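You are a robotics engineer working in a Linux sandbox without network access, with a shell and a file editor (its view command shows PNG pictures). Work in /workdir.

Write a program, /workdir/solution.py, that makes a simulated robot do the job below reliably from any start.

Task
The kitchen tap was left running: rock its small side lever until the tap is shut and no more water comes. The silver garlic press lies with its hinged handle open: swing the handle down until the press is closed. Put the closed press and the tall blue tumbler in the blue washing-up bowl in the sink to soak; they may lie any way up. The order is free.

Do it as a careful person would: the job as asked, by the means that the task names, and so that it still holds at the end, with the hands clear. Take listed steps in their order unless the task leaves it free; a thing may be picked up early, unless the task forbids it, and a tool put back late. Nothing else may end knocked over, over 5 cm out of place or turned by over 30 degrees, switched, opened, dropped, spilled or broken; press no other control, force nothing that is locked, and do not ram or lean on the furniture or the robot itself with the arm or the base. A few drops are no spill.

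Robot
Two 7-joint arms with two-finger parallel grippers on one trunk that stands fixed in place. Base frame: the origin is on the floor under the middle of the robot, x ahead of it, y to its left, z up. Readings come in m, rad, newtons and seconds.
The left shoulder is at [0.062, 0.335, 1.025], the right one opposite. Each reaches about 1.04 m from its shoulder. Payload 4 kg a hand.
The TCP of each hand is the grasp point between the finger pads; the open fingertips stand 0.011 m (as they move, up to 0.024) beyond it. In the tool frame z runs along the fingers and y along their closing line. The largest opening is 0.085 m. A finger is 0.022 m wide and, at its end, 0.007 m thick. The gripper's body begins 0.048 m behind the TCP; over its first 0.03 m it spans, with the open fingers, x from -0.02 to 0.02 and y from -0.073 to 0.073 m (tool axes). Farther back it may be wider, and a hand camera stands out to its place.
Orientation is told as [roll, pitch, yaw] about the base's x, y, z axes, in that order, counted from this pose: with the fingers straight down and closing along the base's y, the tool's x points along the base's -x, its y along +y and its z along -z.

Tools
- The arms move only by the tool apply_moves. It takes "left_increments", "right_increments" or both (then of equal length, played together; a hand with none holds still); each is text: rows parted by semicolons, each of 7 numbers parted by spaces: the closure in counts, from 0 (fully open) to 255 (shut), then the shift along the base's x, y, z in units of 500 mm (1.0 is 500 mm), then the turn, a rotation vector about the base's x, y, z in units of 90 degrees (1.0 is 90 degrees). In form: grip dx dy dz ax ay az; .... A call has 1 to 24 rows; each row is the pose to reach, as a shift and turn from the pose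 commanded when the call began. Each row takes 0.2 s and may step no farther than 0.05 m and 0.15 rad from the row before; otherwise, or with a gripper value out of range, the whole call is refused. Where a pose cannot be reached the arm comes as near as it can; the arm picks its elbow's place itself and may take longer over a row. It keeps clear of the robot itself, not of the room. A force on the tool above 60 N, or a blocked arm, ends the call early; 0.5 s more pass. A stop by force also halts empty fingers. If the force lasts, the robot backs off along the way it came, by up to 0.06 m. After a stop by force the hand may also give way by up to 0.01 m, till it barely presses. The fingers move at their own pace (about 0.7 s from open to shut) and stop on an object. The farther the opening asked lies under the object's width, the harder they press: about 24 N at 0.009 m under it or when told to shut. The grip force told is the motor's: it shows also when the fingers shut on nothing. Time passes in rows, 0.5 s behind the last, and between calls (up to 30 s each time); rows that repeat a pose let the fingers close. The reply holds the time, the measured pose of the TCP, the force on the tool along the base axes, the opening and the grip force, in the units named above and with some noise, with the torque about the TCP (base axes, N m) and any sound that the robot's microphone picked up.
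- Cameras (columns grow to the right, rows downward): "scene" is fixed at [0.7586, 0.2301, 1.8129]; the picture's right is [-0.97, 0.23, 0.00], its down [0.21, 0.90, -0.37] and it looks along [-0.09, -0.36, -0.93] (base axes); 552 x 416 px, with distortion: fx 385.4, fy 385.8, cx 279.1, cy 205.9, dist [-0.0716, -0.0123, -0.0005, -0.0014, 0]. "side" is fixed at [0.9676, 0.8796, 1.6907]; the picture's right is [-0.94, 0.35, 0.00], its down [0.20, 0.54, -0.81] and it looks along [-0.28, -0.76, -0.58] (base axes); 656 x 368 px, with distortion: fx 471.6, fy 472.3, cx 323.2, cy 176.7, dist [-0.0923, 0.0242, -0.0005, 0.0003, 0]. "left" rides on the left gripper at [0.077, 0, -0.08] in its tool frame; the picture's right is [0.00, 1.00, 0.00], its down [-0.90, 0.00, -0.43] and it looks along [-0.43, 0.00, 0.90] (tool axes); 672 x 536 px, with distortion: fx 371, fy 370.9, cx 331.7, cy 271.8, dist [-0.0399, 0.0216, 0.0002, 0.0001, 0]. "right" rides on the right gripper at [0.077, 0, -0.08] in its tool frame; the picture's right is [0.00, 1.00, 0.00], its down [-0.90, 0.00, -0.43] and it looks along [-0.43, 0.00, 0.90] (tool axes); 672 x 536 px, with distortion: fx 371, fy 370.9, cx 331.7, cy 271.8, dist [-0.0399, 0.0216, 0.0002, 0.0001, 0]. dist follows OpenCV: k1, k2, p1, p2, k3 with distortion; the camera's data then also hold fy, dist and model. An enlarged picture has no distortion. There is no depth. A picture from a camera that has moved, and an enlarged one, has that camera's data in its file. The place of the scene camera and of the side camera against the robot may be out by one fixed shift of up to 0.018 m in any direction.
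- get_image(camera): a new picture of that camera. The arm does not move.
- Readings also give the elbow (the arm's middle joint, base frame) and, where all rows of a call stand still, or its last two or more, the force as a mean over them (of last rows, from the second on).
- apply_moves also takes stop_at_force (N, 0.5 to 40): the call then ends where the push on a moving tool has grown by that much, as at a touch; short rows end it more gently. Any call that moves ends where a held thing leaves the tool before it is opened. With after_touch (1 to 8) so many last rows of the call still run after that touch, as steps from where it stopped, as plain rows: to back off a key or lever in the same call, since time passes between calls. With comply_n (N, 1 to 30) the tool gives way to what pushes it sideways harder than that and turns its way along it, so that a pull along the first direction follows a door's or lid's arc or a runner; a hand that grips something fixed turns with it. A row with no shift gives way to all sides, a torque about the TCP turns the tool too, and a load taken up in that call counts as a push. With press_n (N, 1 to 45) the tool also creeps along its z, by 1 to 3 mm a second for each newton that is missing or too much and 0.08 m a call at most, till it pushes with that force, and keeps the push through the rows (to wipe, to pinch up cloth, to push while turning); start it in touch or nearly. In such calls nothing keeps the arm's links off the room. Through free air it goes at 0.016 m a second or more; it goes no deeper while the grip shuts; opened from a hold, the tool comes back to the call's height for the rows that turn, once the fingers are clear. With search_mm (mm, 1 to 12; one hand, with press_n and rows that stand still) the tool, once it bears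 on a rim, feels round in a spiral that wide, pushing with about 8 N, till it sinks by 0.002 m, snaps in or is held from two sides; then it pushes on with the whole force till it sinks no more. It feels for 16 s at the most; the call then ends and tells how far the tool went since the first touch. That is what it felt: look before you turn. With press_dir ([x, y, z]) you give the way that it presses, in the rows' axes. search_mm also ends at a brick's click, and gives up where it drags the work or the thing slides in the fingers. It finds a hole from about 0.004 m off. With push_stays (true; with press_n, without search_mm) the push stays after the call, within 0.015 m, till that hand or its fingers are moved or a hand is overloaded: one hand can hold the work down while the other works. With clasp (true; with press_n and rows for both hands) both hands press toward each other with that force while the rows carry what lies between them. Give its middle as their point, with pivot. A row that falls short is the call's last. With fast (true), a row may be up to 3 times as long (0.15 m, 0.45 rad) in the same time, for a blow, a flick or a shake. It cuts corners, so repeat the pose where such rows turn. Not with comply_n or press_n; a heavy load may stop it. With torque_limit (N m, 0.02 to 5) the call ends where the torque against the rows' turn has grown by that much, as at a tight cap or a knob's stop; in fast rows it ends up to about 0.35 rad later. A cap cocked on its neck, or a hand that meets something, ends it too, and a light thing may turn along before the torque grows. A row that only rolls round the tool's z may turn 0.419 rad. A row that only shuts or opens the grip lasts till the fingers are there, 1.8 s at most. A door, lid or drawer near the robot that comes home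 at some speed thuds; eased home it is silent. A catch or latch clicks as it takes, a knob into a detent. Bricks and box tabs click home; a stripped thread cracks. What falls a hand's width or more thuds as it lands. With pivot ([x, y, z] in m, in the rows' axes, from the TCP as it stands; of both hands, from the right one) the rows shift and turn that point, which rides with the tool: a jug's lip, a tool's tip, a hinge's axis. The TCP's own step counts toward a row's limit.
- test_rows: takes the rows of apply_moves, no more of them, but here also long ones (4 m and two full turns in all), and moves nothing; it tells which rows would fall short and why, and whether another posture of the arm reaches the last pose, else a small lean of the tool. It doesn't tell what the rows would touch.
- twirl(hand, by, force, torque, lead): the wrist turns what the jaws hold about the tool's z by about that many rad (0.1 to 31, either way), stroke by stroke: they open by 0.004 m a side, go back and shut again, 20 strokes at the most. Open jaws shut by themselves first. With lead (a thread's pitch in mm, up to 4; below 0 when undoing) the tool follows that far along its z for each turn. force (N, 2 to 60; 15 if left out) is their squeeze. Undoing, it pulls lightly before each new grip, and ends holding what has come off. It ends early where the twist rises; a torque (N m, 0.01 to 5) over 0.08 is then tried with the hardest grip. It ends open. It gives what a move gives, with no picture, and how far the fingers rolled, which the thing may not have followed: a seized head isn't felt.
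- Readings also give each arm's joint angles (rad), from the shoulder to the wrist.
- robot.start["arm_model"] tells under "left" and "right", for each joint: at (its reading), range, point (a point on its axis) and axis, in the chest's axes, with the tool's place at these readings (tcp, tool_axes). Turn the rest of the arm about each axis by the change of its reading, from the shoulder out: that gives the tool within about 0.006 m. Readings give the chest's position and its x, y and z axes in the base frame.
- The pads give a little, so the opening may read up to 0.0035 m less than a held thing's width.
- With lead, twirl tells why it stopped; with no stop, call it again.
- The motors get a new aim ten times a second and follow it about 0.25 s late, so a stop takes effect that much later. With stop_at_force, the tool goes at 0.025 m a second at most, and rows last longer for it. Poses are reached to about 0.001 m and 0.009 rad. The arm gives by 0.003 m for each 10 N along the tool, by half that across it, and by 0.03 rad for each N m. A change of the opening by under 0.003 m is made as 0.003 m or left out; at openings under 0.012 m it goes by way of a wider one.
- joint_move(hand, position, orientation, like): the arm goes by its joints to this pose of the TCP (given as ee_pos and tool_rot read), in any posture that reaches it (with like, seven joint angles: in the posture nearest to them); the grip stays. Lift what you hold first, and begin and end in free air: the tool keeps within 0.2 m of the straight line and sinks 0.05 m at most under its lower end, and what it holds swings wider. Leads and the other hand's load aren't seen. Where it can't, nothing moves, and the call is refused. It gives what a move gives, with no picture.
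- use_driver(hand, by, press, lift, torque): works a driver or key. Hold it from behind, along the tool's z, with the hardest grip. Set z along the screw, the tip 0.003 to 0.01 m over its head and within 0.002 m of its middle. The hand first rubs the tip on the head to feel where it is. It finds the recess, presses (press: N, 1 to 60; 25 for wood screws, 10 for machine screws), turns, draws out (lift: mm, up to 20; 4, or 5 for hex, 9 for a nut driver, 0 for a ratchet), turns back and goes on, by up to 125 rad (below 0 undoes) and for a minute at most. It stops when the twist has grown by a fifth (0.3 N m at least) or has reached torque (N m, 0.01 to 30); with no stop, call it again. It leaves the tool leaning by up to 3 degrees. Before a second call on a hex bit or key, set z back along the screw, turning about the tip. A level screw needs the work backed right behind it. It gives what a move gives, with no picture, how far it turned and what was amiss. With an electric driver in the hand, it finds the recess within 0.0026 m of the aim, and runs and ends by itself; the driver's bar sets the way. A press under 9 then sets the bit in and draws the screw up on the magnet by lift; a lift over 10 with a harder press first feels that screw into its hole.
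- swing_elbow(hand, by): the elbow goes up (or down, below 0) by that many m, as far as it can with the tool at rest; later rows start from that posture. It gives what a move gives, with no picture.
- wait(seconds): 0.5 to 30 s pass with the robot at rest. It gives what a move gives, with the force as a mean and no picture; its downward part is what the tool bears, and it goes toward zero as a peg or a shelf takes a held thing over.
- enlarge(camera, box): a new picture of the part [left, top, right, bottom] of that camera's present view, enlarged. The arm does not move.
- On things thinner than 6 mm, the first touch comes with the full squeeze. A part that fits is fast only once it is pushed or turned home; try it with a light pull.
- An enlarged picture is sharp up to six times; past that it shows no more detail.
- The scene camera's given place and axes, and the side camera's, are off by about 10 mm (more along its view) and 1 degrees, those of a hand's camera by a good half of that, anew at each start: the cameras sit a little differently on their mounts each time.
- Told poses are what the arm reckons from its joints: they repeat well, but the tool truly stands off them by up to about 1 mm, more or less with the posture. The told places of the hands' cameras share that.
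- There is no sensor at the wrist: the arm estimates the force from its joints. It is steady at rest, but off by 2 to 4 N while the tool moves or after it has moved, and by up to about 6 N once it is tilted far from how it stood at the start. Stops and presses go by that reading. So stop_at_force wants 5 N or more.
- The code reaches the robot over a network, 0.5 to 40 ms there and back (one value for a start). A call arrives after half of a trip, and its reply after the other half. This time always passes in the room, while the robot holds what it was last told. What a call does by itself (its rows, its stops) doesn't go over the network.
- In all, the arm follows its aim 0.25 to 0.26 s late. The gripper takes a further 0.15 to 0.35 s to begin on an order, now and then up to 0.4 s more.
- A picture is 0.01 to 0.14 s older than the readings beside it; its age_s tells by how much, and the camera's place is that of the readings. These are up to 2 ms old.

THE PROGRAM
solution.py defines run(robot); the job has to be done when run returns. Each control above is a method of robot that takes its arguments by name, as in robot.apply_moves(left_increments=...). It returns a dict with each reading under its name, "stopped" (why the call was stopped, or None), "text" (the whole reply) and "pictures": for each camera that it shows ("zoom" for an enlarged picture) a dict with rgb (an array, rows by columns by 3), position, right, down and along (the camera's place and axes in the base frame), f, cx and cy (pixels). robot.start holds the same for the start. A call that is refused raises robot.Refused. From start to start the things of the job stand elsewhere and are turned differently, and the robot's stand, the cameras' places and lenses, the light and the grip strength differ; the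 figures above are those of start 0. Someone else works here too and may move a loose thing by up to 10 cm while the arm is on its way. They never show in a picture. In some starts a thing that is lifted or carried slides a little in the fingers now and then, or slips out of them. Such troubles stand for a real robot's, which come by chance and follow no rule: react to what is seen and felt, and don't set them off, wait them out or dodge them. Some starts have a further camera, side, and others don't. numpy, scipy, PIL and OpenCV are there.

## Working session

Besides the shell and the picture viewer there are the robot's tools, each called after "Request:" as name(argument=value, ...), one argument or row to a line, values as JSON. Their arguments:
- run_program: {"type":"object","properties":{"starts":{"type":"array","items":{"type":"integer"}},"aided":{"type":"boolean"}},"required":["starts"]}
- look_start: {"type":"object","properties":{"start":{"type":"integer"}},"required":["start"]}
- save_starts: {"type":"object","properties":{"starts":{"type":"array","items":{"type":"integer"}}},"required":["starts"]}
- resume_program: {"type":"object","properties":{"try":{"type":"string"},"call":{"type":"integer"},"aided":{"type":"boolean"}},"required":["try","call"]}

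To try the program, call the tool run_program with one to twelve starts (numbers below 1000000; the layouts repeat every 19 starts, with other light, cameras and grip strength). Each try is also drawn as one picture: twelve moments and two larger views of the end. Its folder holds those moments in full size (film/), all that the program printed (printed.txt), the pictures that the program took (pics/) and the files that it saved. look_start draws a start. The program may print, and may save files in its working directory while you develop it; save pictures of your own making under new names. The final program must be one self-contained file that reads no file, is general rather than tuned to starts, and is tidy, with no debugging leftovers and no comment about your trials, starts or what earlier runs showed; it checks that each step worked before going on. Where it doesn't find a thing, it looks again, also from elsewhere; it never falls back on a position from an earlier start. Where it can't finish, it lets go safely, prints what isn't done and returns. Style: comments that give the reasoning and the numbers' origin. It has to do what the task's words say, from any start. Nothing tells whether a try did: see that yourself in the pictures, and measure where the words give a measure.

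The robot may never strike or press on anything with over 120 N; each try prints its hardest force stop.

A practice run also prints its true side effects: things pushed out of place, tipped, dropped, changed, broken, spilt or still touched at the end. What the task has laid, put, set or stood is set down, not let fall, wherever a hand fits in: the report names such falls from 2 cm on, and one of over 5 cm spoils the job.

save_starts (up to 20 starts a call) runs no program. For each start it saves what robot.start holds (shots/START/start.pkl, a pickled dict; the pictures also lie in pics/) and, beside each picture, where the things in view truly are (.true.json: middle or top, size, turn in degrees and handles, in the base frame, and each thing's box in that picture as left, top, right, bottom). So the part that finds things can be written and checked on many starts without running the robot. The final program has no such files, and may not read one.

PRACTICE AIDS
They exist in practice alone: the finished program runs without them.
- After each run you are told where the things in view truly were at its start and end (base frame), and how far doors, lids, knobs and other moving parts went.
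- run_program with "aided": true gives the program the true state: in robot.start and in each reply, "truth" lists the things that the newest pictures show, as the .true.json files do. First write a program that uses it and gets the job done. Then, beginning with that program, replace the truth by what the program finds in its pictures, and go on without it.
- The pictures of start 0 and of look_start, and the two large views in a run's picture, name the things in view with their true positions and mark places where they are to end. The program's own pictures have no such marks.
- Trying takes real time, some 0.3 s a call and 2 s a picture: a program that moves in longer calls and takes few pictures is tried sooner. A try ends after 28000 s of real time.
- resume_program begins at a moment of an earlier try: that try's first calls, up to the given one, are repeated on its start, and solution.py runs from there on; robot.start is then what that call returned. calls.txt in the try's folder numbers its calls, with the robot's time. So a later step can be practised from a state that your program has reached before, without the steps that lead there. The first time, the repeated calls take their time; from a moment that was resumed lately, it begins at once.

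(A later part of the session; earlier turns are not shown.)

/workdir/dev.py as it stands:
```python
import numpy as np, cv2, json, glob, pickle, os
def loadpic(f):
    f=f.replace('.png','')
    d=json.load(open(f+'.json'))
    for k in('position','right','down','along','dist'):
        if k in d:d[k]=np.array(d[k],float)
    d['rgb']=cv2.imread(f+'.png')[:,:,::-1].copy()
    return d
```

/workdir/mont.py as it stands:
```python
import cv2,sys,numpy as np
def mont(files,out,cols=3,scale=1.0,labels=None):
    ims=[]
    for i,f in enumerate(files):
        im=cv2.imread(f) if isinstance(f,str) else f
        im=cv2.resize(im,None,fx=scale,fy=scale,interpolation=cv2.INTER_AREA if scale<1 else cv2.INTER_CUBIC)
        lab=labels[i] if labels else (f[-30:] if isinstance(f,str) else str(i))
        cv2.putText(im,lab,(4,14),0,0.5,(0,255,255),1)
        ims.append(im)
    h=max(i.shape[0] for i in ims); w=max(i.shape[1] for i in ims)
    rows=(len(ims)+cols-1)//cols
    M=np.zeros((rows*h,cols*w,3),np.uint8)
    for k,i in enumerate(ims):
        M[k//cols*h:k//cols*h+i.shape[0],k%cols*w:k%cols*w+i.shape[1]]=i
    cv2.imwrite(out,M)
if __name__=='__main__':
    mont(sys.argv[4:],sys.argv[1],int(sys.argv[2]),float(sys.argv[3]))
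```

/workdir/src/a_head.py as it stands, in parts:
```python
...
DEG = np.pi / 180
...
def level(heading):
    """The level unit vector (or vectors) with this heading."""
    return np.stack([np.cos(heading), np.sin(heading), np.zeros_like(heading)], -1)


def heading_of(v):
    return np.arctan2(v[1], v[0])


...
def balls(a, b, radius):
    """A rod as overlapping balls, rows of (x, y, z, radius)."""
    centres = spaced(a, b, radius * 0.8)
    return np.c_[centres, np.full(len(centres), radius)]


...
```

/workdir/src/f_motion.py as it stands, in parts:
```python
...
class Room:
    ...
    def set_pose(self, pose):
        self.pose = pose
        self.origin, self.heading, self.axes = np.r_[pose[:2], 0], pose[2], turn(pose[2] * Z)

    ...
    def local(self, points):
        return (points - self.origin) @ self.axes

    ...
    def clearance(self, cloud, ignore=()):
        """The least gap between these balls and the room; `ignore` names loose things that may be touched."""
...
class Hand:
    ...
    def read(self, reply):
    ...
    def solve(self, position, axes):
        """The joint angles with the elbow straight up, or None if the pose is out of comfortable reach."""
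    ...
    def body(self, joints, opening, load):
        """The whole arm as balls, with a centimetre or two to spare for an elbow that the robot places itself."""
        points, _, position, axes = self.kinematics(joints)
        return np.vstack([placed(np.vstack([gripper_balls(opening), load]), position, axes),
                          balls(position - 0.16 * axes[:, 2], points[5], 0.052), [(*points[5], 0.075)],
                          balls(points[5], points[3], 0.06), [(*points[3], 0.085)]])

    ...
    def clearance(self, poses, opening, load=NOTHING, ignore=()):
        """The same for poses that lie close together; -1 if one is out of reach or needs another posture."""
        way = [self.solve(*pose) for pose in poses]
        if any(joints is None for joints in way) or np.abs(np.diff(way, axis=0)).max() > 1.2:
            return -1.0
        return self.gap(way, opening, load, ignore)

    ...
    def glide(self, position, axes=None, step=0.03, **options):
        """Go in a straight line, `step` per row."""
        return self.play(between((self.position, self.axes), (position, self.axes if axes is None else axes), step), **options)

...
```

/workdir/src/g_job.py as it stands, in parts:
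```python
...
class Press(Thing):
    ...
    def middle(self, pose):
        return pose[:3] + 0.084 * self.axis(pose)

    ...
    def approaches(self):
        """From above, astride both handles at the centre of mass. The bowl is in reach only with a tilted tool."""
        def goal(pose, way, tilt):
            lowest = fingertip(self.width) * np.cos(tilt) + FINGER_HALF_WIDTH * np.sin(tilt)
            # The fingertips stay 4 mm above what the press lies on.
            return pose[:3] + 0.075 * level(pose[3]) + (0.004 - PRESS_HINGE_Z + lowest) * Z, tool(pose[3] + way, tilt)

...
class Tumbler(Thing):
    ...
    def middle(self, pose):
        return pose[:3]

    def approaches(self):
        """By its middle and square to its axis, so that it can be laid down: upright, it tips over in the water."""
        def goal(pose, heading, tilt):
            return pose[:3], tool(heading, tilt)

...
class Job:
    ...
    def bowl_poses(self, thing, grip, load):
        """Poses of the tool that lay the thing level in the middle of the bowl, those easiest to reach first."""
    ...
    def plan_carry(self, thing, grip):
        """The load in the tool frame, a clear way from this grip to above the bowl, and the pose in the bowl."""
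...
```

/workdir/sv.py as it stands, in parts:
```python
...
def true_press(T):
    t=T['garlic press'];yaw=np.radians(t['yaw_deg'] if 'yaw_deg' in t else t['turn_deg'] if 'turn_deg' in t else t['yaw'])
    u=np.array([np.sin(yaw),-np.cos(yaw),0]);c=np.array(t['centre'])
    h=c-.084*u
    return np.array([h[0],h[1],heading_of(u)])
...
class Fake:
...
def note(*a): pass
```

```bash
cd /workdir && cat src/g_job.py; cat t7.py; cat dev_tail.py; cat build.sh
```

```text
# ---------------------------------------------------------------------------------------------------------
# The two loose things
# ---------------------------------------------------------------------------------------------------------
# Places to look from: the TCP in the kitchen frame, then the tool's heading and tilt in degrees. They are
# above the tumbler and the open press. Within a list they differ in direction, which the calibration needs.
RIGHT_STATIONS = [(-0.13, -0.12, 1.20, 0, 25), (-0.13, -0.04, 1.17, -45, 48), (0.06, -0.02, 1.22, 12, 42),
                  (-0.20, -0.16, 1.20, 25, 48), (-0.10, 0.02, 1.20, 10, 20)]
LEFT_STATIONS = [(-0.17, 0.50, 1.26, 0, 25), (-0.13, 0.33, 1.25, 35, 40), (-0.13, 0.55, 1.25, -45, 45),
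                 (-0.16, 0.25, 1.26, -25, 35), (-0.16, 0.68, 1.26, 10, 30)]
TAP_STATIONS = [(0.15, -0.01, 1.11, 5, 46), (0.13, 0.02, 1.09, 10, 52), (0.10, -0.02, 1.17, 12, 44)]
BOWL_STATIONS = {"right": [(0.08, 0.12, 1.05, 20, 38), (0.04, 0.05, 1.12, 35, 42)],
                 "left": [(0.07, 0.20, 1.06, -20, 40), (0.04, 0.28, 1.14, -35, 44)]}

# `goal` gives the tool's pose for a pose of the thing; the hand comes in against the direction `back`
# and looks at each of the distances `stages`.
Approach = namedtuple("Approach", "goal back stages")


class Thing:
    """What the press and the tumbler share: a hand to handle it, and a pose that is kept as last seen."""

    def __init__(self, hand):
        self.hand, self.room, self.pose = hand, hand.room, None

    def note(self, pose):
        self.pose = pose
        self.room.loose[self.name] = self.balls(pose)

    def is_in_bowl(self):
        if self.pose is None:
            return False
        middle = self.middle(self.pose)
        return middle[2] < BOWL_RIM_Z and np.linalg.norm(middle[:2] - self.room.bowl) < BOWL_FLOOR_R


class Press(Thing):
    name, stations, worktop = "garlic press", RIGHT_STATIONS, (WORKTOP[0], 0.12, WORKTOP[2], 0.25)
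    width, opening = HANDLE_WIDTH, 0.045
    leans = (0,)                                # it is set down level, on its feet
    bowl_floor = BOWL_FLOOR_Z
    fit, find, balls = map(staticmethod, (fit_press, find_press, press_balls))

    def axis(self, pose):
        return press_axes(pose)[0]

    def middle(self, pose):
        return pose[:3] + 0.084 * self.axis(pose)

    def is_closed(self):
        return self.pose[6] < 4 * DEG           # the fit is good to about 2 degrees

    def approaches(self):
        """From above, astride both handles at the centre of mass. The bowl is in reach only with a tilted tool."""
        def goal(pose, way, tilt):
            lowest = fingertip(self.width) * np.cos(tilt) + FINGER_HALF_WIDTH * np.sin(tilt)
            # The fingertips stay 4 mm above what the press lies on.
            return pose[:3] + 0.075 * level(pose[3]) + (0.004 - PRESS_HINGE_Z + lowest) * Z, tool(pose[3] + way, tilt)

        ways = sorted((0, np.pi), key=lambda way: -np.cos(self.pose[3] + way - self.room.heading))
        for tilt, way in itertools.product(np.array([25, 32, 18, 10]) * DEG, ways):
            yield Approach(partial(goal, way=way, tilt=tilt), Z, (0.11, 0.04))


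class Tumbler(Thing):
    name, stations, worktop = "tumbler", LEFT_STATIONS, (WORKTOP[0], 0.02, -0.05, 0.85)
    width, opening = 2 * TUMBLER_MIDDLE_R, FULL_OPENING
    leans = (27, 33, 20, 0, -20, -27)           # it is round, so the tool may lean sideways when laying it down
    bowl_floor = BOWL_FLOOR_Z + 0.025           # it floats, or rests on the press
    fit, find, balls, axis = map(staticmethod, (fit_tumbler, find_tumbler, tumbler_balls, tumbler_axis))

    def middle(self, pose):
        return pose[:3]

    def approaches(self):
        """By its middle and square to its axis, so that it can be laid down: upright, it tips over in the water."""
        def goal(pose, heading, tilt):
            return pose[:3], tool(heading, tilt)

        for heading in self.room.heading + np.array([-67, -75, -60, -52, -83, -45, -37, -90, -30]) * DEG:
            yield Approach(partial(goal, heading=heading, tilt=82 * DEG), -tool(heading, 82 * DEG)[:, 2], (0.12, 0.06))


# ---------------------------------------------------------------------------------------------------------
# The job
# ---------------------------------------------------------------------------------------------------------
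TOUCH = 7                                       # the arm's force reading wanders by up to 4 N while it moves
ATTEMPTS = 6


class Job:
    def __init__(self, robot):
        self.robot = robot
        self.room = Room(np.zeros(3))
        self.left, self.right = Hand(robot, "left", self.room), Hand(robot, "right", self.room)
        self.press, self.tumbler = Press(self.right), Tumbler(self.left)

    # -- Looking -------------------------------------------------------------------------------------------
    def look_round(self, hand, stations):
        """A view from each of these stations that the hand can reach."""
        for x, y, z, heading, tilt in stations:
            if hand.travel(self.room.point(x, y, z), tool(self.room.heading + heading * DEG, tilt * DEG)):
                yield hand.look()

    def locate_kitchen(self):
        """The kitchen frame to a few centimetres, which is enough to move about above everything."""
        fixed = [name for name in ("scene", "side") if name in self.robot.start["pictures"]]
        fits = [find_sink(View(self.robot.start["pictures"][name])) for name in fixed]
        for hand in (self.right, self.left, None):
            mean, pose = max(fits, key=lambda fit: fit[0])
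            if mean > 0.64:                     # a frame that has slipped by the plate's width reaches 0.63
                self.room.set_pose(pose)
                return
            if hand is None:
                raise Unfinished("the sink was not found")
            hand.glide(hand.position + 0.05 * Z, turn(-25 * DEG * Y) @ hand.axes)
            fits = [find_sink(View(self.robot.get_image(camera=name)["pictures"][name])) for name in fixed]
            fits.append(find_sink(hand.look()))

    def calibrate_hand(self, hand, stations, area):
        """Find the mount of this hand's camera. Returns the views that were taken for it."""
        views = []
        for view in self.look_round(hand, stations):
            views.append(view)
            mount = calibrate([hand.first_view] + views, self.room.area(area)) if len(views) >= 3 else None
            if mount is not None:
                hand.mount = mount
                for taken in views:
                    taken.remount(mount)
                return views
        raise Unfinished(f"the {hand.name} hand's camera could not be calibrated")

    def survey(self):
        self.locate_kitchen()
        views = self.calibrate_hand(self.right, RIGHT_STATIONS, (WORKTOP[0], 0.15, WORKTOP[2], 0.3))
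        starts = [pose for _, pose in map(find_sink, views) if pose is not None] + [self.room.pose]
        pose, _, mean = max((refine(sink_outline, views, start, (0.004, 0.004, 0.008)) for start in starts), key=lambda fit: fit[1])
        note('frame', self.room.pose, pose, round(mean, 2))  # DEV
        if mean < 0.6:
            raise Unfinished("the sink's edges were not found from close by")
        self.room.set_pose(pose)
        self.see_bowl(views)
        return views

    def see_bowl(self, views):
        """Note where the bowl is, if these views show it."""
        bowl = find_bowl(views, self.room.area((BASIN[1] / 2 - 0.03, BASIN[1] / 2 + 0.03, 0.11, BASIN[3] - 0.11)))
        note('bowl', bowl)  # DEV
        if bowl is not None:
            self.room.bowl = bowl
        return bowl is not None

    def search(self, thing, views=(), bowl_first=False):
        """Look from one station after the other, until two views in a row show the thing."""
        hand = thing.hand
        stations = [thing.stations, BOWL_STATIONS[hand.name]][::-1 if bowl_first else 1]
        views, more = list(views), self.look_round(hand, sum(stations, []) + stations[0][:2])
        while True:
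            if len(views) > 1:
                self.see_bowl(views)
                (x, y), reach = self.room.bowl, 0.05
                places = [(self.room.area(thing.worktop), WORKTOP_Z), ((x - reach, x + reach, y - reach, y + reach), thing.bowl_floor)]
                for area, floor in places[::-1 if bowl_first else 1]:
                    pose = thing.find(views, area, floor)
                    if pose is not None:
                        note('FOUND', thing.name, pose)  # DEV
                        return thing.note(pose)
            view = next(more, None)
            if view is None:
                raise Unfinished(f"the {thing.name} was not found")
            views = views[-1:] + [view]

    def home_in(self, thing, approach):
        """Come in by stages and follow the thing by what the camera shows at each.

        Tells whether the hand now stands at the last stage, with the thing where it was just seen.
        """
        hand = thing.hand
        position, axes = approach.goal(thing.pose)
        if not hand.travel(position + approach.stages[0] * approach.back, axes):
            return False
        for stage in approach.stages:
            for _ in range(3):
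                aim = position + stage * approach.back, axes
                if not hand.is_at(*aim) and hand.glide(*aim, stop_at_force=TOUCH + 3):
                    return False
                pose = thing.fit([hand.look()], thing.pose)
                if pose is None:
                    return False
                thing.note(pose)
                position, axes = approach.goal(pose)
                if hand.is_at(position + stage * approach.back, axes):
                    break
            else:
                return False
        return True

    # -- The tap -------------------------------------------------------------------------------------------
    def shut_tap(self):
        """Press the lever down with the shut fingertips. A grip would drag it up again as the arm gives way."""
        hand, room = self.right, self.room
        axes = tool(room.heading + 5 * DEG, 48 * DEG)           # passes between the tap's column and the soap

        def on_lever(angle):
            # The fingertips' far edge rests on the rod, three quarters of the way out.
            along = lever_direction(angle)
            contact = TAP_PIVOT + 0.06 * along + LEVER_RADIUS * np.array([along[2], 0, -along[0]])
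            return room.point(*contact) + axes @ (FINGER_HALF_WIDTH, 0, -fingertip(0.0)), axes

        hand.set_opening(0.0)
        for view in self.look_round(hand, TAP_STATIONS[:1] + TAP_STATIONS * 2):
            angle, stream = find_lever([view], room), stream_strength(view, room)
            note('stream', stream)  # DEV
            if angle is None or stream is None:
                continue
            if angle < 4 * DEG and stream < 0.35:               # running water gives 0.6 or more
                return
            # From 10 degrees short of the lever to 12 past its stop, where the force ends the stroke.
            stroke = [on_lever(a) for a in np.arange(angle + 10 * DEG, -12 * DEG, -2 * DEG)]
            start, station = stroke[0][0], (hand.position, hand.axes)
            if not (hand.glide(start - 0.04 * axes[:, 2], axes) or hand.glide(start, stop_at_force=10)):
                hand.play(stroke[1:], stop_at_force=10)
                hand.glide(start, step=0.015)
            hand.glide(start - 0.04 * axes[:, 2], step=0.02)
            hand.glide(*station)
        raise Unfinished("the water does not stop")

    # -- Closing the press ---------------------------------------------------------------------------------
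    def close_press(self):
        """Swing the handle down with the shut fingertips, then look how far that has come."""
        hand, press = self.right, self.press

        def on_handle(pose, angle, way, tilt):
            """The tool's pose with the edge of the fingertips on the handle's back."""
            along, _, _, upper, back = press_axes(np.r_[pose[:6], angle])
            axes = tool(pose[3] + way, tilt)
            # A steep handle is pushed near its end, or the end would meet the gripper's body.
            contact = pose[:3] + np.interp(angle, (65 * DEG, 85 * DEG), (0.125, 0.16)) * upper + PRESS_TOP * back
            return contact - axes @ (FINGER_HALF_WIDTH * np.sign(axes[:, 0] @ along), 0, fingertip(0.0)), axes

        def stroke(pose, option):
            # From 12 degrees short of the handle to 3 past shut, where the force ends the stroke.
            return [on_handle(pose, angle, *option) for angle in np.linspace(pose[6] + 12 * DEG, -3 * DEG, 24)]

        options = [(way, tilt * DEG * np.cos(way)) for tilt in (0, 15, 30, -10) for way in (0, np.pi)]
        gaps = [min(hand.clearance(stroke(press.pose, option)[::-4], 0.0, ignore=[press.name]), 0.02) for option in options]
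        note('close gaps', np.array(gaps))  # DEV
        if max(gaps) <= 0:
            raise Unfinished("there is no room to reach the press's handle")
        option, pose = options[np.argmax(gaps)], None
        hand.set_opening(0.0)
        if self.home_in(press, Approach(lambda pose: stroke(pose, option)[0], Z, (0.07, 0.0))):
            hand.play(stroke(press.pose, option), stop_at_force=TOUCH + 2)
            hand.glide(hand.position + 0.02 * Z, step=0.01)
            hand.set_opening(press.opening)
            hand.glide(hand.position + 0.11 * Z)
            pose = fit_press([hand.look()], np.r_[press.pose[:6], 0])
        if pose is None:
            self.withdraw(hand, Z)
            self.search(press)
        else:
            press.note(pose)

    # -- Bringing a thing to the bowl ----------------------------------------------------------------------
    def withdraw(self, hand, back):
        """Draw the hand back the way it came in, then up above everything that stands on the worktop."""
        hand.glide(hand.position + 0.07 * back, step=0.015)
        if hand.position[2] < SINK_Z + 0.06:
            hand.glide(np.r_[hand.position[:2], SINK_Z + 0.06])

    def bowl_poses(self, thing, grip, load):
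        """Poses of the tool that lay the thing level in the middle of the bowl, those easiest to reach first."""
        along, middle = thing.axis(thing.pose) @ grip[1], (thing.middle(thing.pose) - grip[0]) @ grip[1]
        tilt = np.arctan(along[2] / along[0])
        floor = thing.bowl_floor
        outward = heading_of(self.room.bowl - thing.hand.shoulder[:2])
        options = [turn(lean * DEG * level(heading)) @ tool(heading, tilt)
                   for heading in outward + np.arange(0, 360, 15) * DEG for lean in thing.leans]
        options.sort(key=lambda axes: np.linalg.norm(axes[:, 2] - tool(outward, 28 * DEG)[:, 2]))
        for axes in options[:24]:
            cloud = placed(load, np.zeros(3), axes)
            yield np.r_[self.room.bowl - (axes @ middle)[:2], floor - (cloud[:, 2] - cloud[:, 3]).min()], axes

    def plan_carry(self, thing, grip):
        """The load in the tool frame, a clear way from this grip to above the bowl, and the pose in the bowl."""
        hand, cloud = thing.hand, thing.balls(thing.pose)
        load = np.c_[(cloud[:, :3] - grip[0]) @ grip[1], cloud[:, 3]]
        ignore = [other.name for other in (self.press, self.tumbler) if other is thing or other.is_in_bowl()]
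        targets = [(position, axes) for position, axes in self.bowl_poses(thing, grip, load)
                   if hand.clearance([(position + up * Z, axes) for up in (0.14, 0.07, 0.01)], thing.opening, load, ignore) > 0.005]
        # Carried low, a thing that slips has not far to fall; higher only where something is in the way.
        for lift, (position, axes) in itertools.product((0.018, 0.05, 0.14, 0.23), targets[:4]):
            z = grip[0][2] + SINK_Z + lift - (cloud[:, 2] - cloud[:, 3]).min()
            first, over, last = np.r_[grip[0][:2], z], np.r_[position[:2], z], (position + 0.14 * Z, axes)
            front = self.room.point(-0.08, np.clip(self.room.local(first)[1], *(self.room.local(over)[1] + [-0.15, 0.15])), z)
            # It keeps its way up until it is over the bowl, and only swings round meanwhile.
            spin = np.arctan2(*(np.cross(grip[1][:, 1], axes[:, 1])[2], grip[1][:2, 1] @ axes[:2, 1]))
            swung = [turn(angle * Z) @ grip[1] for angle in (spin, spin - np.sign(spin) * 2 * np.pi, 0, 20 * DEG, 40 * DEG)]
            for lean in swung:
                for stops in ([], [(front, lean)], [(front, grip[1])]):
                    stops = [(first, grip[1])] + stops + [(over, lean), last]
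                    way = stops[:1] + [pose for a, b in zip(stops, stops[1:]) for pose in between(a, b, 0.12, 0.5)]
                    if hand.clearance(way, thing.width, load, ignore) > 0.007:
                        return load, way, (position, axes)
        return None

    def bring(self, thing):
        """One attempt to take the thing and lay it in the bowl. It ends with the thing's pose seen anew."""
        hand = thing.hand
        for approach in thing.approaches():
            position, axes = approach.goal(thing.pose)
            way_in = [(position + stage * approach.back, axes) for stage in (*approach.stages, 0.004)]
            if hand.clearance(way_in, thing.opening, ignore=[thing.name]) > 0.003 and self.plan_carry(thing, (position, axes)):
                break
        else:
            raise Unfinished(f"there is no clear way to take the {thing.name} to the bowl")

        hand.set_opening(thing.opening)
        laid, back = False, approach.back
        plan = self.home_in(thing, approach) and self.plan_carry(thing, approach.goal(thing.pose))
        if plan and not hand.glide(*approach.goal(thing.pose), stop_at_force=TOUCH):
            hand.set_opening(0.0)
            if abs(hand.opening - thing.width) < 0.005:
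                hand.load = plan[0]
                laid = self.carry(hand, *plan[1:])
        hand.set_opening(thing.opening)
        hand.load = NOTHING
        self.room.loose.pop(thing.name)
        self.withdraw(hand, -hand.axes[:, 2] if laid else back)
        self.search(thing, [hand.look()], bowl_first=laid)

    def carry(self, hand, way, target):
        """Carry what the hand holds into the bowl and down until it touches. Tells whether it got there."""
        if hand.glide(*way[0], step=0.008) or hand.follow(way[1:]):
            return False
        before = self.room.bowl
        self.see_bowl([hand.look()])
        position = target[0] + np.r_[self.room.bowl - before, 0]
        if hand.glide(np.r_[position[:2], hand.position[2]]):
            return False
        hand.glide(position - 0.015 * Z, step=0.01, stop_at_force=TOUCH)
        note('set down', hand.position - position)  # DEV
        return True

    def put_in_bowl(self, thing):
        for _ in range(ATTEMPTS):
            if thing is self.press and not thing.is_closed():
                self.close_press()
            elif thing.is_in_bowl():
                return
            else:
                self.bring(thing)
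        raise Unfinished(f"the {thing.name} could not be brought into the bowl")


def run(robot):
    job = Job(robot)
    try:
        views = job.survey()
        job.shut_tap()
        job.search(job.press, views)
        job.right.travel(*job.right.rest_pose())
        job.search(job.tumbler, job.calibrate_hand(job.left, LEFT_STATIONS, (WORKTOP[0], 0.0, -0.1, 0.9)))
        job.left.travel(*job.left.rest_pose())
        job.put_in_bowl(job.press)
        job.right.travel(*job.right.rest_pose())
        job.put_in_bowl(job.tumbler)
        job.left.travel(*job.left.rest_pose())
    except Unfinished as reason:
        print("Not done:", reason)
    dev_end(job)  # DEV
from sv import *
for i in map(int,sys.argv[1:]):
    T={}
    for f in glob.glob(f'shots/{i}/pics/*.true.json'):
        for t in json.load(open(f))['things']: T[t['name']]=t
    job=Job(Fake(i));b=np.array(T['washing-up bowl']['centre'][:2]);job.room.set_pose(np.array([.637,b[1]-.163,0]));job.room.bowl=b
    p=true_press(T);job.press.note(np.array([p[0],p[1],.924,p[2],0,0,0]));job.tumbler.note(np.r_[T['tall tumbler']['centre'],0,0])
    o=[]
    for th in (job.press,job.tumbler):
        t=time.time();hand=th.hand
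        for k,ap in enumerate(th.approaches()):
            pos,ax=ap.goal(th.pose);way=[(pos+s*ap.back,ax) for s in (*ap.stages,.004)]
            if hand.clearance(way,th.opening,ignore=[th.name])>.003:
                plan=job.plan_carry(th,(pos,ax))
                if plan:
                    z=plan[2][1][:,2]
                    o.append('%s opt %d lift %.3f n %d tgt hd %.0f tilt %.0f q %s %.1fs'%(th.name[:3],k,plan[1][0][0][2]-pos[2],len(plan[1]),heading_of(z)/DEG,np.arccos(-z[2])/DEG,hand.solve(*plan[2])[3:].round(1),time.time()-t));break
        else: o.append(th.name+' FAIL %.1f'%(time.time()-t))
        if th is job.press: th.note(np.r_[b-.084*level(.4)[:2],.759,.4,0,0,0])
    print(i,' | '.join(o))


import pickle
LOOKS=[]
def dev_look(hand,reply):
    pic=dict(reply['pictures'][hand.name]);pic['rgb']=cv2.imencode('.png',pic['rgb'])[1]
    tr=[t for t in reply.get('truth',[]) if 'press' in t['name'] or 'tumbler' in t['name'] or 'bowl' in t['name'] or 'tap' in t['name']]
    LOOKS.append((hand.name,pic,hand.position,hand.axes,hand.opening,hand.load,tr))
    note('LOOK',len(LOOKS)-1,hand.name,*['| %s %s %s'%(t['name'].split()[-1],t['centre'],t.get('now',(t.get('yaw'),t.get('tilt')))) for t in tr if 'tap' not in t['name'] or t['now']!=14.0])
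def dev_end(job):
    pickle.dump({'looks':LOOKS,'mounts':{h.name:h.mount for h in (job.left,job.right)},'frame':job.room.pose},open('looks.pkl','wb'))
LOG=open('log.txt','w')
def note(*a): print(*a,file=LOG,flush=True)
#!/bin/sh
# ./build.sh        development build;  ./build.sh final   without the DEV lines
if [ "$1" = final ]; then cat src/*.py | grep -v '# DEV$' > solution.py; else cat src/*.py dev_tail.py > solution.py; fi
python -c "import ast;ast.parse(open('solution.py').read())" && wc -l solution.py
```

```bash
cd /workdir && cat sv.py lk.py; python t7.py $(seq 0 18)
```

```text
from dev import *
import sys,time
from mont import mont
exec(''.join(open(f).read() for f in sorted(glob.glob('src/[a-g]_*.py'))))
np.set_printoptions(precision=4,suppress=True,linewidth=200)
def survey(i):
    d=sorted(glob.glob(f'runs/*_start{i}/survey.pkl'))[-1]
    log=pickle.load(open(d,'rb'))
    V={}
    for h in('left','right'):
        V[h]=[]
        for pic,pos,ax,op in log[h]:
            pic['rgb']=cv2.imdecode(pic['rgb'],1)
            V[h].append(View(pic,np.zeros(6),[pos+c@ax.T for c in finger_clouds(op)]))
    T={t['name']:t for t in log['truth']}
    for f in glob.glob(f'shots/{i}/pics/*.true.json'):
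        for t in json.load(open(f))['things']: T[t['name']]=t
    K=np.array([.637,T['washing-up bowl']['centre'][1]-.163,0])
    if os.path.exists(f'mounts/{i}.npy'):
        m=np.load(f'mounts/{i}.npy')
        for h,mm in zip(('left','right'),m):
            for v in V[h]: v.remount(mm)
    return V,T,K,log['rough']
def draw(im,view,outline,pose,col=(0,255,0),s=1):
    p,d,w=outline(np.array([pose],float),view.position)
    px=view.pixels(p[0]);d2=unit(view.pixels(p[0]+.001*d[0])-px)
    for q,e,ww in zip(px,d2,w[0]):
        if ww==0 or abs(q).max()>3000: continue
        q=(q+.5)*s-.5
        cv2.line(im,tuple(np.round((q-e*1.0*s)*16).astype(int)),tuple(np.round((q+e*1.0*s)*16).astype(int)),col if ww>0 else (0,0,255),1,cv2.LINE_AA,4)
    return im
def bgr(v,s=1): 
    im=v.rgb[:,:,::-1].copy()
    return im if s==1 else cv2.resize(im,None,fx=s,fy=s,interpolation=cv2.INTER_CUBIC)
def true_press(T):
    t=T['garlic press'];yaw=np.radians(t['yaw_deg'] if 'yaw_deg' in t else t['turn_deg'] if 'turn_deg' in t else t['yaw'])
    u=np.array([np.sin(yaw),-np.cos(yaw),0]);c=np.array(t['centre'])
    h=c-.084*u
    return np.array([h[0],h[1],heading_of(u)])
def crop(v,pts,im=None,s=3,pad=25):
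    px=v.pixels(np.array(pts));lo=np.maximum(px.min(0)-pad,0).astype(int);hi=(px.max(0)+pad).astype(int)
    if im is None: im=bgr(v,s)
    c=im[lo[1]*s:hi[1]*s,lo[0]*s:hi[0]*s]
    return c if c.size else np.zeros((10,10,3),np.uint8)
def looks(d):
    L=pickle.load(open(d+'/looks.pkl','rb'));out=[]
    for name,pic,pos,ax,op,load,tr in L['looks']:
        pic['rgb']=cv2.imdecode(pic['rgb'],1)
        cl=finger_clouds(op)
        if len(load): cl.append(np.vstack([load[:,:3]+1.3*load[:,3:]*w for w in (X,-X,Y,-Y)]))
        v=View(pic,L['mounts'][name],[pos+c@ax.T for c in cl]);v.truth={t['name']:t for t in tr};v.tcp=pos;v.tool=ax;out.append(v)
    return out,Room(L['frame'])
class Fake:
    def __init__(s,i): s.start=pickle.load(open(f'shots/{i}/start.pkl','rb'));s.start.setdefault('stopped',None)
def note(*a): pass
from sv import *
V,room=looks(sys.argv[1]);ids=list(map(int,sys.argv[2:]))
mont([bgr(V[i]) for i in ids],'view/s.png',4 if len(ids)>6 else 3,.6 if len(ids)>6 else .75,[str(i) for i in ids])
0 gar opt 1 lift 0.021 n 8 tgt hd 29 tilt 25 q [ 0.7 -0.   0.7  0. ] 0.1s | tum opt 0 lift 0.021 n 8 tgt hd -18 tilt 28 q [1.1 0.  0.5 1.8] 0.1s
1 gar opt 0 lift 0.021 n 5 tgt hd 15 tilt 25 q [ 1.2 -0.   0.5  0. ] 0.1s | tumbler FAIL 0.1
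2 gar opt 1 lift 0.021 n 11 tgt hd 22 tilt 25 q [ 0.9  0.   0.6 -0. ] 0.1s | tum opt 0 lift 0.021 n 10 tgt hd -25 tilt 28 q [0.9 0.  0.6 1.8] 0.1s
3 gar opt 0 lift 0.021 n 6 tgt hd 25 tilt 25 q [ 0.9  0.   0.6 -0. ] 0.1s | tum opt 3 lift 0.143 n 10 tgt hd -21 tilt 28 q [1.  0.  0.6 1.8] 0.3s
4 gar opt 0 lift 0.021 n 6 tgt hd 29 tilt 25 q [ 0.7 -0.   0.7  0. ] 0.1s | tum opt 0 lift 0.021 n 8 tgt hd -18 tilt 28 q [1.1 0.  0.5 1.8] 0.1s
5 garlic press FAIL 0.1 | tum opt 0 lift 0.021 n 8 tgt hd -18 tilt 28 q [1.1 0.  0.5 1.8] 0.1s
6 gar opt 0 lift 0.021 n 9 tgt hd 22 tilt 25 q [ 0.9  0.   0.6 -0. ] 0.1s | tum opt 0 lift 0.021 n 11 tgt hd -25 tilt 28 q [0.9 0.  0.6 1.8] 0.2s
7 gar opt 0 lift 0.021 n 6 tgt hd 22 tilt 25 q [ 0.9 -0.   0.6  0. ] 0.1s | tum opt 2 lift 0.021 n 10 tgt hd -25 tilt 28 q [0.9 0.  0.6 1.8] 0.1s
8 gar opt 0 lift 0.021 n 6 tgt hd 29 tilt 25 q [ 0.7 -0.   0.7  0. ] 0.0s | tum opt 0 lift 0.021 n 7 tgt hd -18 tilt 28 q [1.1 0.  0.5 1.8] 0.1s
9 gar opt 1 lift 0.021 n 6 tgt hd 29 tilt 25 q [ 0.7 -0.   0.7 -0. ] 0.1s | tum opt 3 lift 0.053 n 10 tgt hd -18 tilt 28 q [1.1 0.  0.5 1.8] 0.2s
10 gar opt 0 lift 0.021 n 5 tgt hd 29 tilt 25 q [0.7 0.  0.7 0. ] 0.0s | tum opt 0 lift 0.021 n 10 tgt hd -18 tilt 28 q [1.1 0.  0.5 1.8] 0.2s
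11 gar opt 1 lift 0.021 n 7 tgt hd 29 tilt 25 q [ 0.7 -0.   0.7  0. ] 0.1s | tum opt 2 lift 0.021 n 10 tgt hd -18 tilt 28 q [1.1 0.  0.5 1.8] 0.1s
12 garlic press FAIL 0.1 | tum opt 0 lift 0.021 n 8 tgt hd -21 tilt 28 q [1.  0.  0.6 1.8] 0.1s
13 gar opt 0 lift 0.021 n 9 tgt hd 29 tilt 25 q [ 0.7  0.   0.7 -0. ] 0.1s | tum opt 2 lift 0.021 n 9 tgt hd -18 tilt 28 q [1.1 0.  0.5 1.8] 0.1s
14 gar opt 0 lift 0.021 n 6 tgt hd 29 tilt 25 q [ 0.7  0.   0.7 -0. ] 0.0s | tum opt 2 lift 0.021 n 9 tgt hd -18 tilt 28 q [1.1 0.  0.5 1.8] 0.1s
15 gar opt 0 lift 0.021 n 6 tgt hd 22 tilt 25 q [ 0.9  0.   0.6 -0. ] 0.1s | tum opt 0 lift 0.021 n 11 tgt hd -25 tilt 28 q [0.9 0.  0.6 1.8] 0.1s
16 gar opt 0 lift 0.021 n 5 tgt hd 29 tilt 25 q [ 0.7  0.   0.7 -0. ] 0.0s | tum opt 0 lift 0.021 n 10 tgt hd -18 tilt 28 q [1.1 0.  0.5 1.8] 0.2s
17 gar opt 1 lift 0.021 n 7 tgt hd 29 tilt 25 q [ 0.7 -0.   0.7  0. ] 0.0s | tum opt 0 lift 0.021 n 10 tgt hd -18 tilt 28 q [1.1 0.  0.5 1.8] 0.2s
18 gar opt 0 lift 0.021 n 9 tgt hd 22 tilt 25 q [ 1.  -0.   0.6 -0. ] 0.1s | tum opt 0 lift 0.021 n 8 tgt hd -25 tilt 28 q [0.9 0.  0.6 1.8] 0.1s
```

View /workdir/start0/pics/000_scene.png

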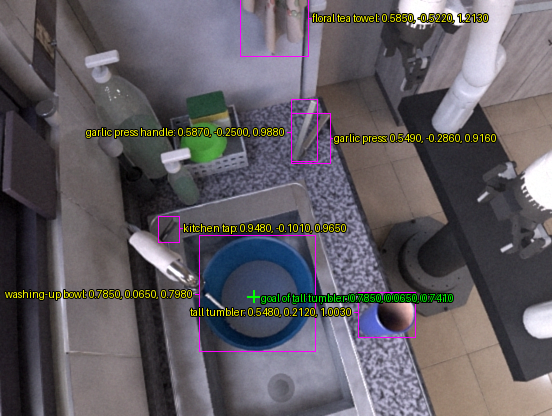

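```bash
cd /workdir && cat > t8.py <<'EOF'
from sv import *
def setup(i):
    T={}
    for f in glob.glob(f'shots/{i}/pics/*.true.json'):
        for t in json.load(open(f))['things']: T[t['name']]=t
    job=Job(Fake(i));b=np.array(T['washing-up bowl']['centre'][:2]);job.room.set_pose(np.array([.637,b[1]-.163,0]));job.room.bowl=b
    p=true_press(T);job.press.note(np.array([p[0],p[1],.924,p[2],0,0,0]));job.tumbler.note(np.r_[T['tall tumbler']['centre'],0,0])
    return job,T
if __name__=='__main__':
  for i in range(19):
    job,T=setup(i)
    print(i,'ky %.2f'%job.room.pose[1],'press mid',job.room.local(job.press.middle(job.press.pose))[:2].round(3),'hd %.0f'%(job.press.pose[3]/DEG),'tum',job.room.local(job.tumbler.pose[:3])[:2].round(3),'sh',job.left.shoulder.round(3),job.right.shoulder.round(3))
  for i,th in ((1,'tumbler'),(5,'press'),(12,'press')):
    job,T=setup(i);th=getattr(job,th);hand=th.hand
    for ap in th.approaches():
        pos,ax=ap.goal(th.pose);way=[(pos+s*ap.back,ax) for s in (*ap.stages,.004)]
        print(i,round(heading_of(ax[:,2])/DEG),round(np.arccos(-ax[2,2])/DEG),hand.clearance(way,th.opening,ignore=[th.name]),[None if hand.solve(*w) is None else hand.solve(*w)[3:].round(1) for w in way][::2],bool(job.plan_carry(th,(pos,ax))))
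EOF
python t8.py
```

```text
0 ky -0.10 press mid [-0.088 -0.188] hd -137 tum [-0.089  0.31 ] sh [0.06  0.33  1.025] [ 0.06  -0.33   1.025]
1 ky -0.30 press mid [-0.114  0.048] hd 76 tum [-0.091  0.511] sh [0.06  0.33  1.025] [ 0.06  -0.33   1.025]
2 ky -0.20 press mid [-0.051 -0.259] hd 48 tum [-0.111  0.511] sh [0.06  0.33  1.025] [ 0.06  -0.33   1.025]
3 ky -0.15 press mid [-0.116 -0.085] hd 78 tum [-0.098  0.678] sh [0.06  0.33  1.025] [ 0.06  -0.33   1.025]
4 ky -0.10 press mid [-0.117 -0.166] hd -70 tum [-0.09   0.232] sh [0.06  0.33  1.025] [ 0.06  -0.33   1.025]
5 ky -0.10 press mid [-0.048 -0.277] hd 173 tum [-0.093  0.325] sh [0.06  0.33  1.025] [ 0.06  -0.33   1.025]
6 ky -0.20 press mid [-0.04 -0.22] hd 94 tum [-0.121  0.64 ] sh [0.06  0.33  1.025] [ 0.06  -0.33   1.025]
7 ky -0.20 press mid [-0.083 -0.154] hd -153 tum [-0.119  0.664] sh [0.06  0.33  1.025] [ 0.06  -0.33   1.025]
8 ky -0.10 press mid [-0.12 -0.14] hd 88 tum [-0.076  0.233] sh [0.06  0.33  1.025] [ 0.06  -0.33   1.025]
9 ky -0.10 press mid [-0.096 -0.165] hd 114 tum [-0.09   0.657] sh [0.06  0.33  1.025] [ 0.06  -0.33   1.025]
10 ky -0.10 press mid [-0.105 -0.041] hd 73 tum [-0.078  0.492] sh [0.06  0.33  1.025] [ 0.06  -0.33   1.025]
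11 ky -0.10 press mid [-0.136 -0.228] hd -95 tum [-0.073  0.597] sh [0.06  0.33  1.025] [ 0.06  -0.33   1.025]
12 ky -0.15 press mid [-0.024 -0.241] hd -135 tum [-0.078  0.247] sh [0.06  0.33  1.025] [ 0.06  -0.33   1.025]
13 ky -0.10 press mid [-0.049 -0.236] hd -70 tum [-0.126  0.544] sh [0.06  0.33  1.025] [ 0.06  -0.33   1.025]
14 ky -0.10 press mid [-0.062 -0.169] hd -57 tum [-0.094  0.557] sh [0.06  0.33  1.025] [ 0.06  -0.33   1.025]
15 ky -0.20 press mid [-0.097 -0.23 ] hd 145 tum [-0.084  0.621] sh [0.06  0.33  1.025] [ 0.06  -0.33   1.025]
16 ky -0.10 press mid [-0.023 -0.113] hd 12 tum [-0.106  0.533] sh [0.06  0.33  1.025] [ 0.06  -0.33   1.025]
17 ky -0.10 press mid [-0.121 -0.217] hd -93 tum [-0.094  0.483] sh [0.06  0.33  1.025] [ 0.06  -0.33   1.025]
18 ky -0.20 press mid [ 0.015 -0.149] hd -86 tum [-0.075  0.347] sh [0.06  0.33  1.025] [ 0.06  -0.33   1.025]
1 -67 82 0.06025959747679856 [array([ 1.9, -1.2,  1.6,  2.7]), array([ 2. , -1.5,  1.5,  2.7])] False
1 -75 82 0.05283757113196591 [array([ 1.7, -1.2,  1.7,  2.6]), array([ 1.9, -1.4,  1.5,  2.7])] False
1 -60 82 0.06736372633815936 [array([ 2.1, -1.3,  1.5,  2.8]), array([ 2.1, -1.6,  1.4,  2.8])] False
1 -52 82 0.06745159198473076 [array([ 2.3, -1.4,  1.5,  2.9]), array([ 2.3, -1.8,  1.4,  3. ])] False
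1 -83 82 0.04629204266500468 [array([ 1.5, -1.1,  1.8,  2.5]), array([ 1.7, -1.3,  1.6,  2.6])] False
1 -45 82 -1.0 [None, None] False
1 -37 82 -1.0 [None, None] False
1 -90 82 0.033312858197736536 [array([ 1.4, -1.1,  1.9,  2.4]), array([ 1.6, -1.2,  1.7,  2.5])] False
1 -30 82 -1.0 [None, None] False
5 -7 25 0.011697512734402175 [array([ 1.6,  0. ,  0.8, -0.1]), array([ 1.8,  0. ,  0.5, -0.1])] False
5 173 25 -1.0 [None, None] False
5 -7 32 -1.0 [array([ 1.8,  0.1,  0.6, -0.1]), None] True
5 173 32 -1.0 [None, None] False
5 -7 18 0.011568827076518465 [array([ 1.5,  0. ,  1. , -0.1]), array([ 1.7,  0. ,  0.7, -0.1])] False
5 173 18 -1.0 [None, None] False
5 -7 10 0.011272934851320141 [array([ 1.3,  0. ,  1.2, -0. ]), array([ 1.5,  0. ,  0.9, -0. ])] False
5 173 10 -1.0 [None, None] False
12 45 25 -0.031368493848084864 [array([ 1.4, -0.4,  1.1,  1.2]), array([ 1.6, -0.5,  0.9,  1.4])] False
12 -135 25 -1.0 [None, array([ 0.8,  0.3,  1.7, -2.4])] True
12 45 32 -0.05494875643332524 [array([ 1.5, -0.6,  1.1,  1.4]), array([ 1.6, -0.7,  0.8,  1.6])] False
12 -135 32 -1.0 [None, array([ 0.6,  0.4,  1.9, -2.4])] True
12 45 18 -0.006418932688826526 [array([ 1.3, -0.3,  1.2,  1.1]), array([ 1.5, -0.3,  0.9,  1.2])] False
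12 -135 18 0.011479038646237841 [array([ 0.6,  0.2,  1.9, -2.3]), array([ 0.9,  0.2,  1.6, -2.4])] False
12 45 10 0.011329904038262121 [array([ 1.2, -0.1,  1.3,  1. ]), array([ 1.4, -0.2,  1.1,  1. ])] False
12 -135 10 0.011213950586878189 [array([ 0.8,  0.1,  1.7, -2.3]), array([ 1.1,  0.1,  1.4, -2.4])] False
```

```bash
cd /workdir && cat > t9.py <<'EOF'
from t8 import *
job,T=setup(1);th=job.tumbler;hand=th.hand
job.press.note(np.r_[job.room.bowl-.084*level(.4)[:2],.759,.4,0,0,0])
ap=next(th.approaches());grip=ap.goal(th.pose);cloud=th.balls(th.pose)
load = np.c_[(cloud[:, :3] - grip[0]) @ grip[1], cloud[:, 3]]
for pos,ax in job.bowl_poses(th,grip,load):
    z=ax[:,2]
    o=[]
    for up in (.14,.07,.01):
        q=hand.solve(pos+up*Z,ax)
        o.append(None if q is None else round(job.room.clearance(hand.body(q,.085,load),['tumbler','garlic press']),3))
    print(pos,round(heading_of(z)/DEG),round(np.arccos(-z[2])/DEG),o,None if q is None else q.round(1))
EOF
python t9.py
```

```text
[ 0.785 -0.135  0.798] -35 28 [None, None, np.float64(0.008)] [ 0.6  1.3  0.   0.4 -0.   0.9 -1.8]
[ 0.785 -0.135  0.798] -30 28 [None, None, np.float64(0.006)] [0.6 1.3 0.  0.4 0.  0.9 1.8]
[ 0.785 -0.135  0.798] -33 34 [np.float64(0.06), np.float64(0.023), np.float64(-0.008)] [ 0.6  1.2  0.   0.7 -0.   0.6  1.8]
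[ 0.785 -0.135  0.798] -20 28 [None, None, np.float64(0.007)] [ 0.6  1.3  0.   0.4  0.2  1.  -2.2]
[ 0.785 -0.135  0.798] -45 28 [None, None, np.float64(0.006)] [ 0.5  1.3  0.   0.4 -0.2  1.   2.2]
[ 0.785 -0.135  0.798] -25 21 [None, None, None] None
[ 0.785 -0.135  0.798] -40 21 [None, None, None] None
[ 0.785 -0.135  0.798] -25 21 [None, None, None] None
[ 0.785 -0.135  0.798] -40 21 [None, None, None] None
[ 0.785 -0.135  0.798] -50 28 [None, None, None] None
[ 0.785 -0.135  0.798] -15 28 [None, None, None] None
[ 0.785 -0.135  0.798] -18 34 [np.float64(0.06), np.float64(0.023), np.float64(-0.009)] [0.6 1.2 0.  0.7 0.3 0.7 1.3]
[ 0.785 -0.135  0.798] -48 34 [np.float64(0.055), np.float64(0.024), np.float64(-0.0)] [ 0.5  1.2  0.   0.6 -0.3  0.7  2.3]
[ 0.785 -0.135  0.798] -55 21 [None, None, None] None
[ 0.785 -0.135  0.798] -10 21 [None, None, None] None
[ 0.785 -0.135  0.798] -10 21 [None, None, None] None
[ 0.785 -0.135  0.798] -55 21 [None, None, None] None
[ 0.785 -0.135  0.798] -5 28 [None, None, None] None
[ 0.785 -0.135  0.798] -60 28 [None, None, None] None
[ 0.785 -0.135  0.798] 0 28 [None, None, None] None
[ 0.785 -0.135  0.798] -65 28 [None, None, None] None
[ 0.785 -0.135  0.798] -3 34 [None, None, np.float64(-0.005)] [0.7 1.3 0.  0.4 0.4 0.9 1. ]
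[ 0.785 -0.135  0.798] -63 34 [None, None, np.float64(0.002)] [ 0.4  1.3  0.   0.4 -0.4  0.9  2.6]
[ 0.785 -0.135  0.798] -70 21 [None, None, None] None
```

```bash
cd /workdir && cat > t9.py <<'EOF'
from t8 import *
for i,k in ((5,0),(12,5),(12,6)):
  job,T=setup(i);th=job.press;hand=th.hand
  ap=list(th.approaches())[k];grip=ap.goal(th.pose);cloud=th.balls(th.pose)
  load = np.c_[(cloud[:, :3] - grip[0]) @ grip[1], cloud[:, 3]]
  print(i,k,grip[0])
  for pos,ax in list(job.bowl_poses(th,grip,load))[:5]:
    z=ax[:,2]
    o=[]
    for up in (.14,.07,.01):
        q=hand.solve(pos+up*Z,ax)
        o.append(None if q is None else round(job.room.clearance(hand.body(q,.045,load),['tumbler','garlic press']),3))
    print(pos,round(heading_of(z)/DEG),round(np.arccos(-z[2])/DEG),o,None if q is None else q.round(1))
EOF
python t9.py
```

```text
5 0 [ 0.5979 -0.3761  0.9329]
[0.7929 0.0693 0.7679] 29 25 [np.float64(0.037), np.float64(0.025), np.float64(0.011)] [ 0.5  1.3 -0.   0.6  0.   0.8 -0. ]
[0.7915 0.0712 0.7679] 44 25 [None, np.float64(0.025), np.float64(0.01)] [ 0.5  1.3 -0.   0.5 -0.2  0.9  0.4]
[0.7937 0.0671 0.7679] 14 25 [None, np.float64(0.026), np.float64(0.011)] [ 0.5  1.3 -0.   0.5  0.2  0.9 -0.4]
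[0.7897 0.0727 0.7679] 59 25 [None, None, None] None
[0.794  0.0648 0.7679] -1 25 [None, None, None] None
12 5 [ 0.6194 -0.3826  0.9327]
[0.7769 0.0111 0.7677] 25 18 [np.float64(0.035), np.float64(0.025), np.float64(0.011)] [ 0.4  1.2 -0.   0.6 -0.   1.  -0. ]
[0.7782 0.0092 0.7677] 40 18 [None, np.float64(0.026), np.float64(0.011)] [ 0.4  1.3 -0.   0.6 -0.1  1.   0.3]
[0.7761 0.0134 0.7677] 10 18 [None, np.float64(0.025), np.float64(0.01)] [ 0.5  1.3 -0.   0.6  0.1  1.  -0.3]
[0.7799 0.0076 0.7677] 55 18 [None, np.float64(0.025), np.float64(0.011)] [ 0.4  1.3 -0.   0.5 -0.2  1.1  0.7]
[0.776  0.0157 0.7677] -5 18 [None, np.float64(0.025), np.float64(0.01)] [ 0.5  1.3 -0.   0.5  0.2  1.1 -0.7]
12 6 [ 0.6194 -0.3826  0.932 ]
[0.7931 0.0189 0.767 ] 25 10 [None, None, None] None
[0.7918 0.0208 0.767 ] 40 10 [None, None, None] None
[0.7939 0.0166 0.767 ] 10 10 [None, None, None] None
[0.7901 0.0224 0.767 ] 55 10 [None, None, None] None
[0.794  0.0143 0.767 ] -5 10 [None, None, None] None
```

```bash
cd /workdir && python - <<'EOF'
import re
s=open('src/g_job.py').read()
s=s.replace("""        targets = [(position, axes) for position, axes in self.bowl_poses(thing, grip, load)
                   if hand.clearance([(position + up * Z, axes) for up in (0.14, 0.07, 0.01)], thing.opening, load, ignore) > 0.005]
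""","""        # The bowl is at the end of the arm's reach, so the way down into it slants outward.
        entry = Z - 0.2 * level(heading_of(self.room.bowl - hand.shoulder[:2]))
        targets = [(position, axes) for position, axes in self.bowl_poses(thing, grip, load)
                   if hand.clearance([(position + up * entry, axes) for up in (0.12, 0.06, 0.01)], thing.opening, load, ignore) > 0.005]
""")
s=s.replace("""            first, over, last = np.r_[grip[0][:2], z], np.r_[position[:2], z], (position + 0.14 * Z, axes)
""","""            first, over, last = np.r_[grip[0][:2], z], position + (z - position[2]) * entry, (position + 0.12 * entry, axes)
""")
s=s.replace("""        position = target[0] + np.r_[self.room.bowl - before, 0]
        if hand.glide(np.r_[position[:2], hand.position[2]]):
            return False
""","""        shift = np.r_[self.room.bowl - before, 0]
        position = target[0] + shift
        if hand.glide(hand.position + shift):
            return False
""")
open('src/g_job.py','w').write(s)
EOF
python t7.py $(seq 0 18) | cut -c1-170
```

```text
0 gar opt 0 lift 0.021 n 6 tgt hd 29 tilt 25 q [ 0.6 -0.   0.8  0. ] 0.0s | tum opt 0 lift 0.021 n 7 tgt hd -13 tilt 21 q [0.9 0.1 0.8 1.7] 0.1s
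1 gar opt 0 lift 0.021 n 5 tgt hd 15 tilt 25 q [ 1.2 -0.   0.5  0. ] 0.1s | tumbler FAIL 0.7
2 gar opt 1 lift 0.021 n 8 tgt hd 22 tilt 25 q [ 0.9  0.   0.6 -0. ] 0.1s | tum opt 0 lift 0.021 n 9 tgt hd -19 tilt 21 q [0.6 0.1 0.9 1.8] 0.1s
3 gar opt 0 lift 0.021 n 5 tgt hd 25 tilt 25 q [ 0.9  0.   0.6 -0. ] 0.1s | tum opt 3 lift 0.143 n 10 tgt hd -16 tilt 21 q [0.8 0.1 0.8 1.7] 0.2s
4 gar opt 0 lift 0.021 n 6 tgt hd 29 tilt 25 q [ 0.7 -0.   0.7  0. ] 0.0s | tum opt 0 lift 0.021 n 7 tgt hd -13 tilt 21 q [0.9 0.1 0.8 1.7] 0.1s
5 gar opt 0 lift 0.021 n 8 tgt hd 29 tilt 25 q [ 0.6  0.   0.8 -0. ] 0.1s | tum opt 0 lift 0.021 n 8 tgt hd -13 tilt 21 q [0.9 0.1 0.8 1.7] 0.1s
6 gar opt 0 lift 0.021 n 9 tgt hd 22 tilt 25 q [ 0.9  0.   0.6 -0. ] 0.1s | tum opt 0 lift 0.021 n 10 tgt hd -19 tilt 21 q [0.6 0.1 0.9 1.8] 0.1s
7 gar opt 0 lift 0.021 n 6 tgt hd 22 tilt 25 q [ 0.9 -0.   0.6  0. ] 0.0s | tum opt 2 lift 0.021 n 10 tgt hd -19 tilt 21 q [0.6 0.1 0.9 1.8] 0.1s
8 gar opt 0 lift 0.021 n 6 tgt hd 29 tilt 25 q [ 0.7 -0.   0.7  0. ] 0.0s | tum opt 0 lift 0.021 n 7 tgt hd -13 tilt 21 q [0.9 0.1 0.8 1.7] 0.1s
9 gar opt 0 lift 0.021 n 6 tgt hd 29 tilt 25 q [ 0.6 -0.   0.8 -0. ] 0.0s | tum opt 3 lift 0.143 n 10 tgt hd -13 tilt 21 q [0.9 0.1 0.8 1.7] 0.2s
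10 gar opt 0 lift 0.021 n 5 tgt hd 29 tilt 25 q [0.7 0.  0.7 0. ] 0.0s | tum opt 0 lift 0.021 n 9 tgt hd -13 tilt 21 q [0.9 0.1 0.8 1.7] 0.1s
11 gar opt 1 lift 0.021 n 7 tgt hd 29 tilt 25 q [ 0.7 -0.   0.7  0. ] 0.0s | tum opt 2 lift 0.021 n 9 tgt hd -13 tilt 21 q [0.9 0.1 0.8 1.7] 0.1s
12 gar opt 5 lift 0.021 n 10 tgt hd 25 tilt 18 q [ 0.6 -0.   0.9 -0. ] 0.1s | tum opt 0 lift 0.021 n 7 tgt hd -16 tilt 21 q [0.8 0.1 0.8 1.7] 0.1s
13 gar opt 0 lift 0.021 n 9 tgt hd 29 tilt 25 q [ 0.7  0.   0.7 -0. ] 0.1s | tum opt 2 lift 0.021 n 9 tgt hd -13 tilt 21 q [0.9 0.1 0.8 1.7] 0.1s
14 gar opt 0 lift 0.021 n 5 tgt hd 29 tilt 25 q [ 0.7  0.   0.7 -0. ] 0.0s | tum opt 2 lift 0.021 n 9 tgt hd -13 tilt 21 q [0.9 0.1 0.8 1.7] 0.1s
15 gar opt 0 lift 0.021 n 6 tgt hd 22 tilt 25 q [ 0.9  0.   0.6 -0. ] 0.1s | tum opt 0 lift 0.021 n 9 tgt hd -19 tilt 21 q [0.6 0.1 0.9 1.8] 0.1s
16 gar opt 0 lift 0.021 n 5 tgt hd 29 tilt 25 q [ 0.7  0.   0.7 -0. ] 0.0s | tum opt 0 lift 0.021 n 9 tgt hd -13 tilt 21 q [0.9 0.1 0.8 1.7] 0.1s
17 gar opt 1 lift 0.021 n 7 tgt hd 29 tilt 25 q [ 0.7 -0.   0.7  0. ] 0.1s | tum opt 0 lift 0.021 n 9 tgt hd -13 tilt 21 q [0.9 0.1 0.8 1.7] 0.1s
18 gar opt 0 lift 0.021 n 8 tgt hd 22 tilt 25 q [ 1.  -0.   0.6 -0. ] 0.1s | tum opt 0 lift 0.021 n 8 tgt hd -19 tilt 21 q [0.6 0.1 0.9 1.8] 0.1s
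```

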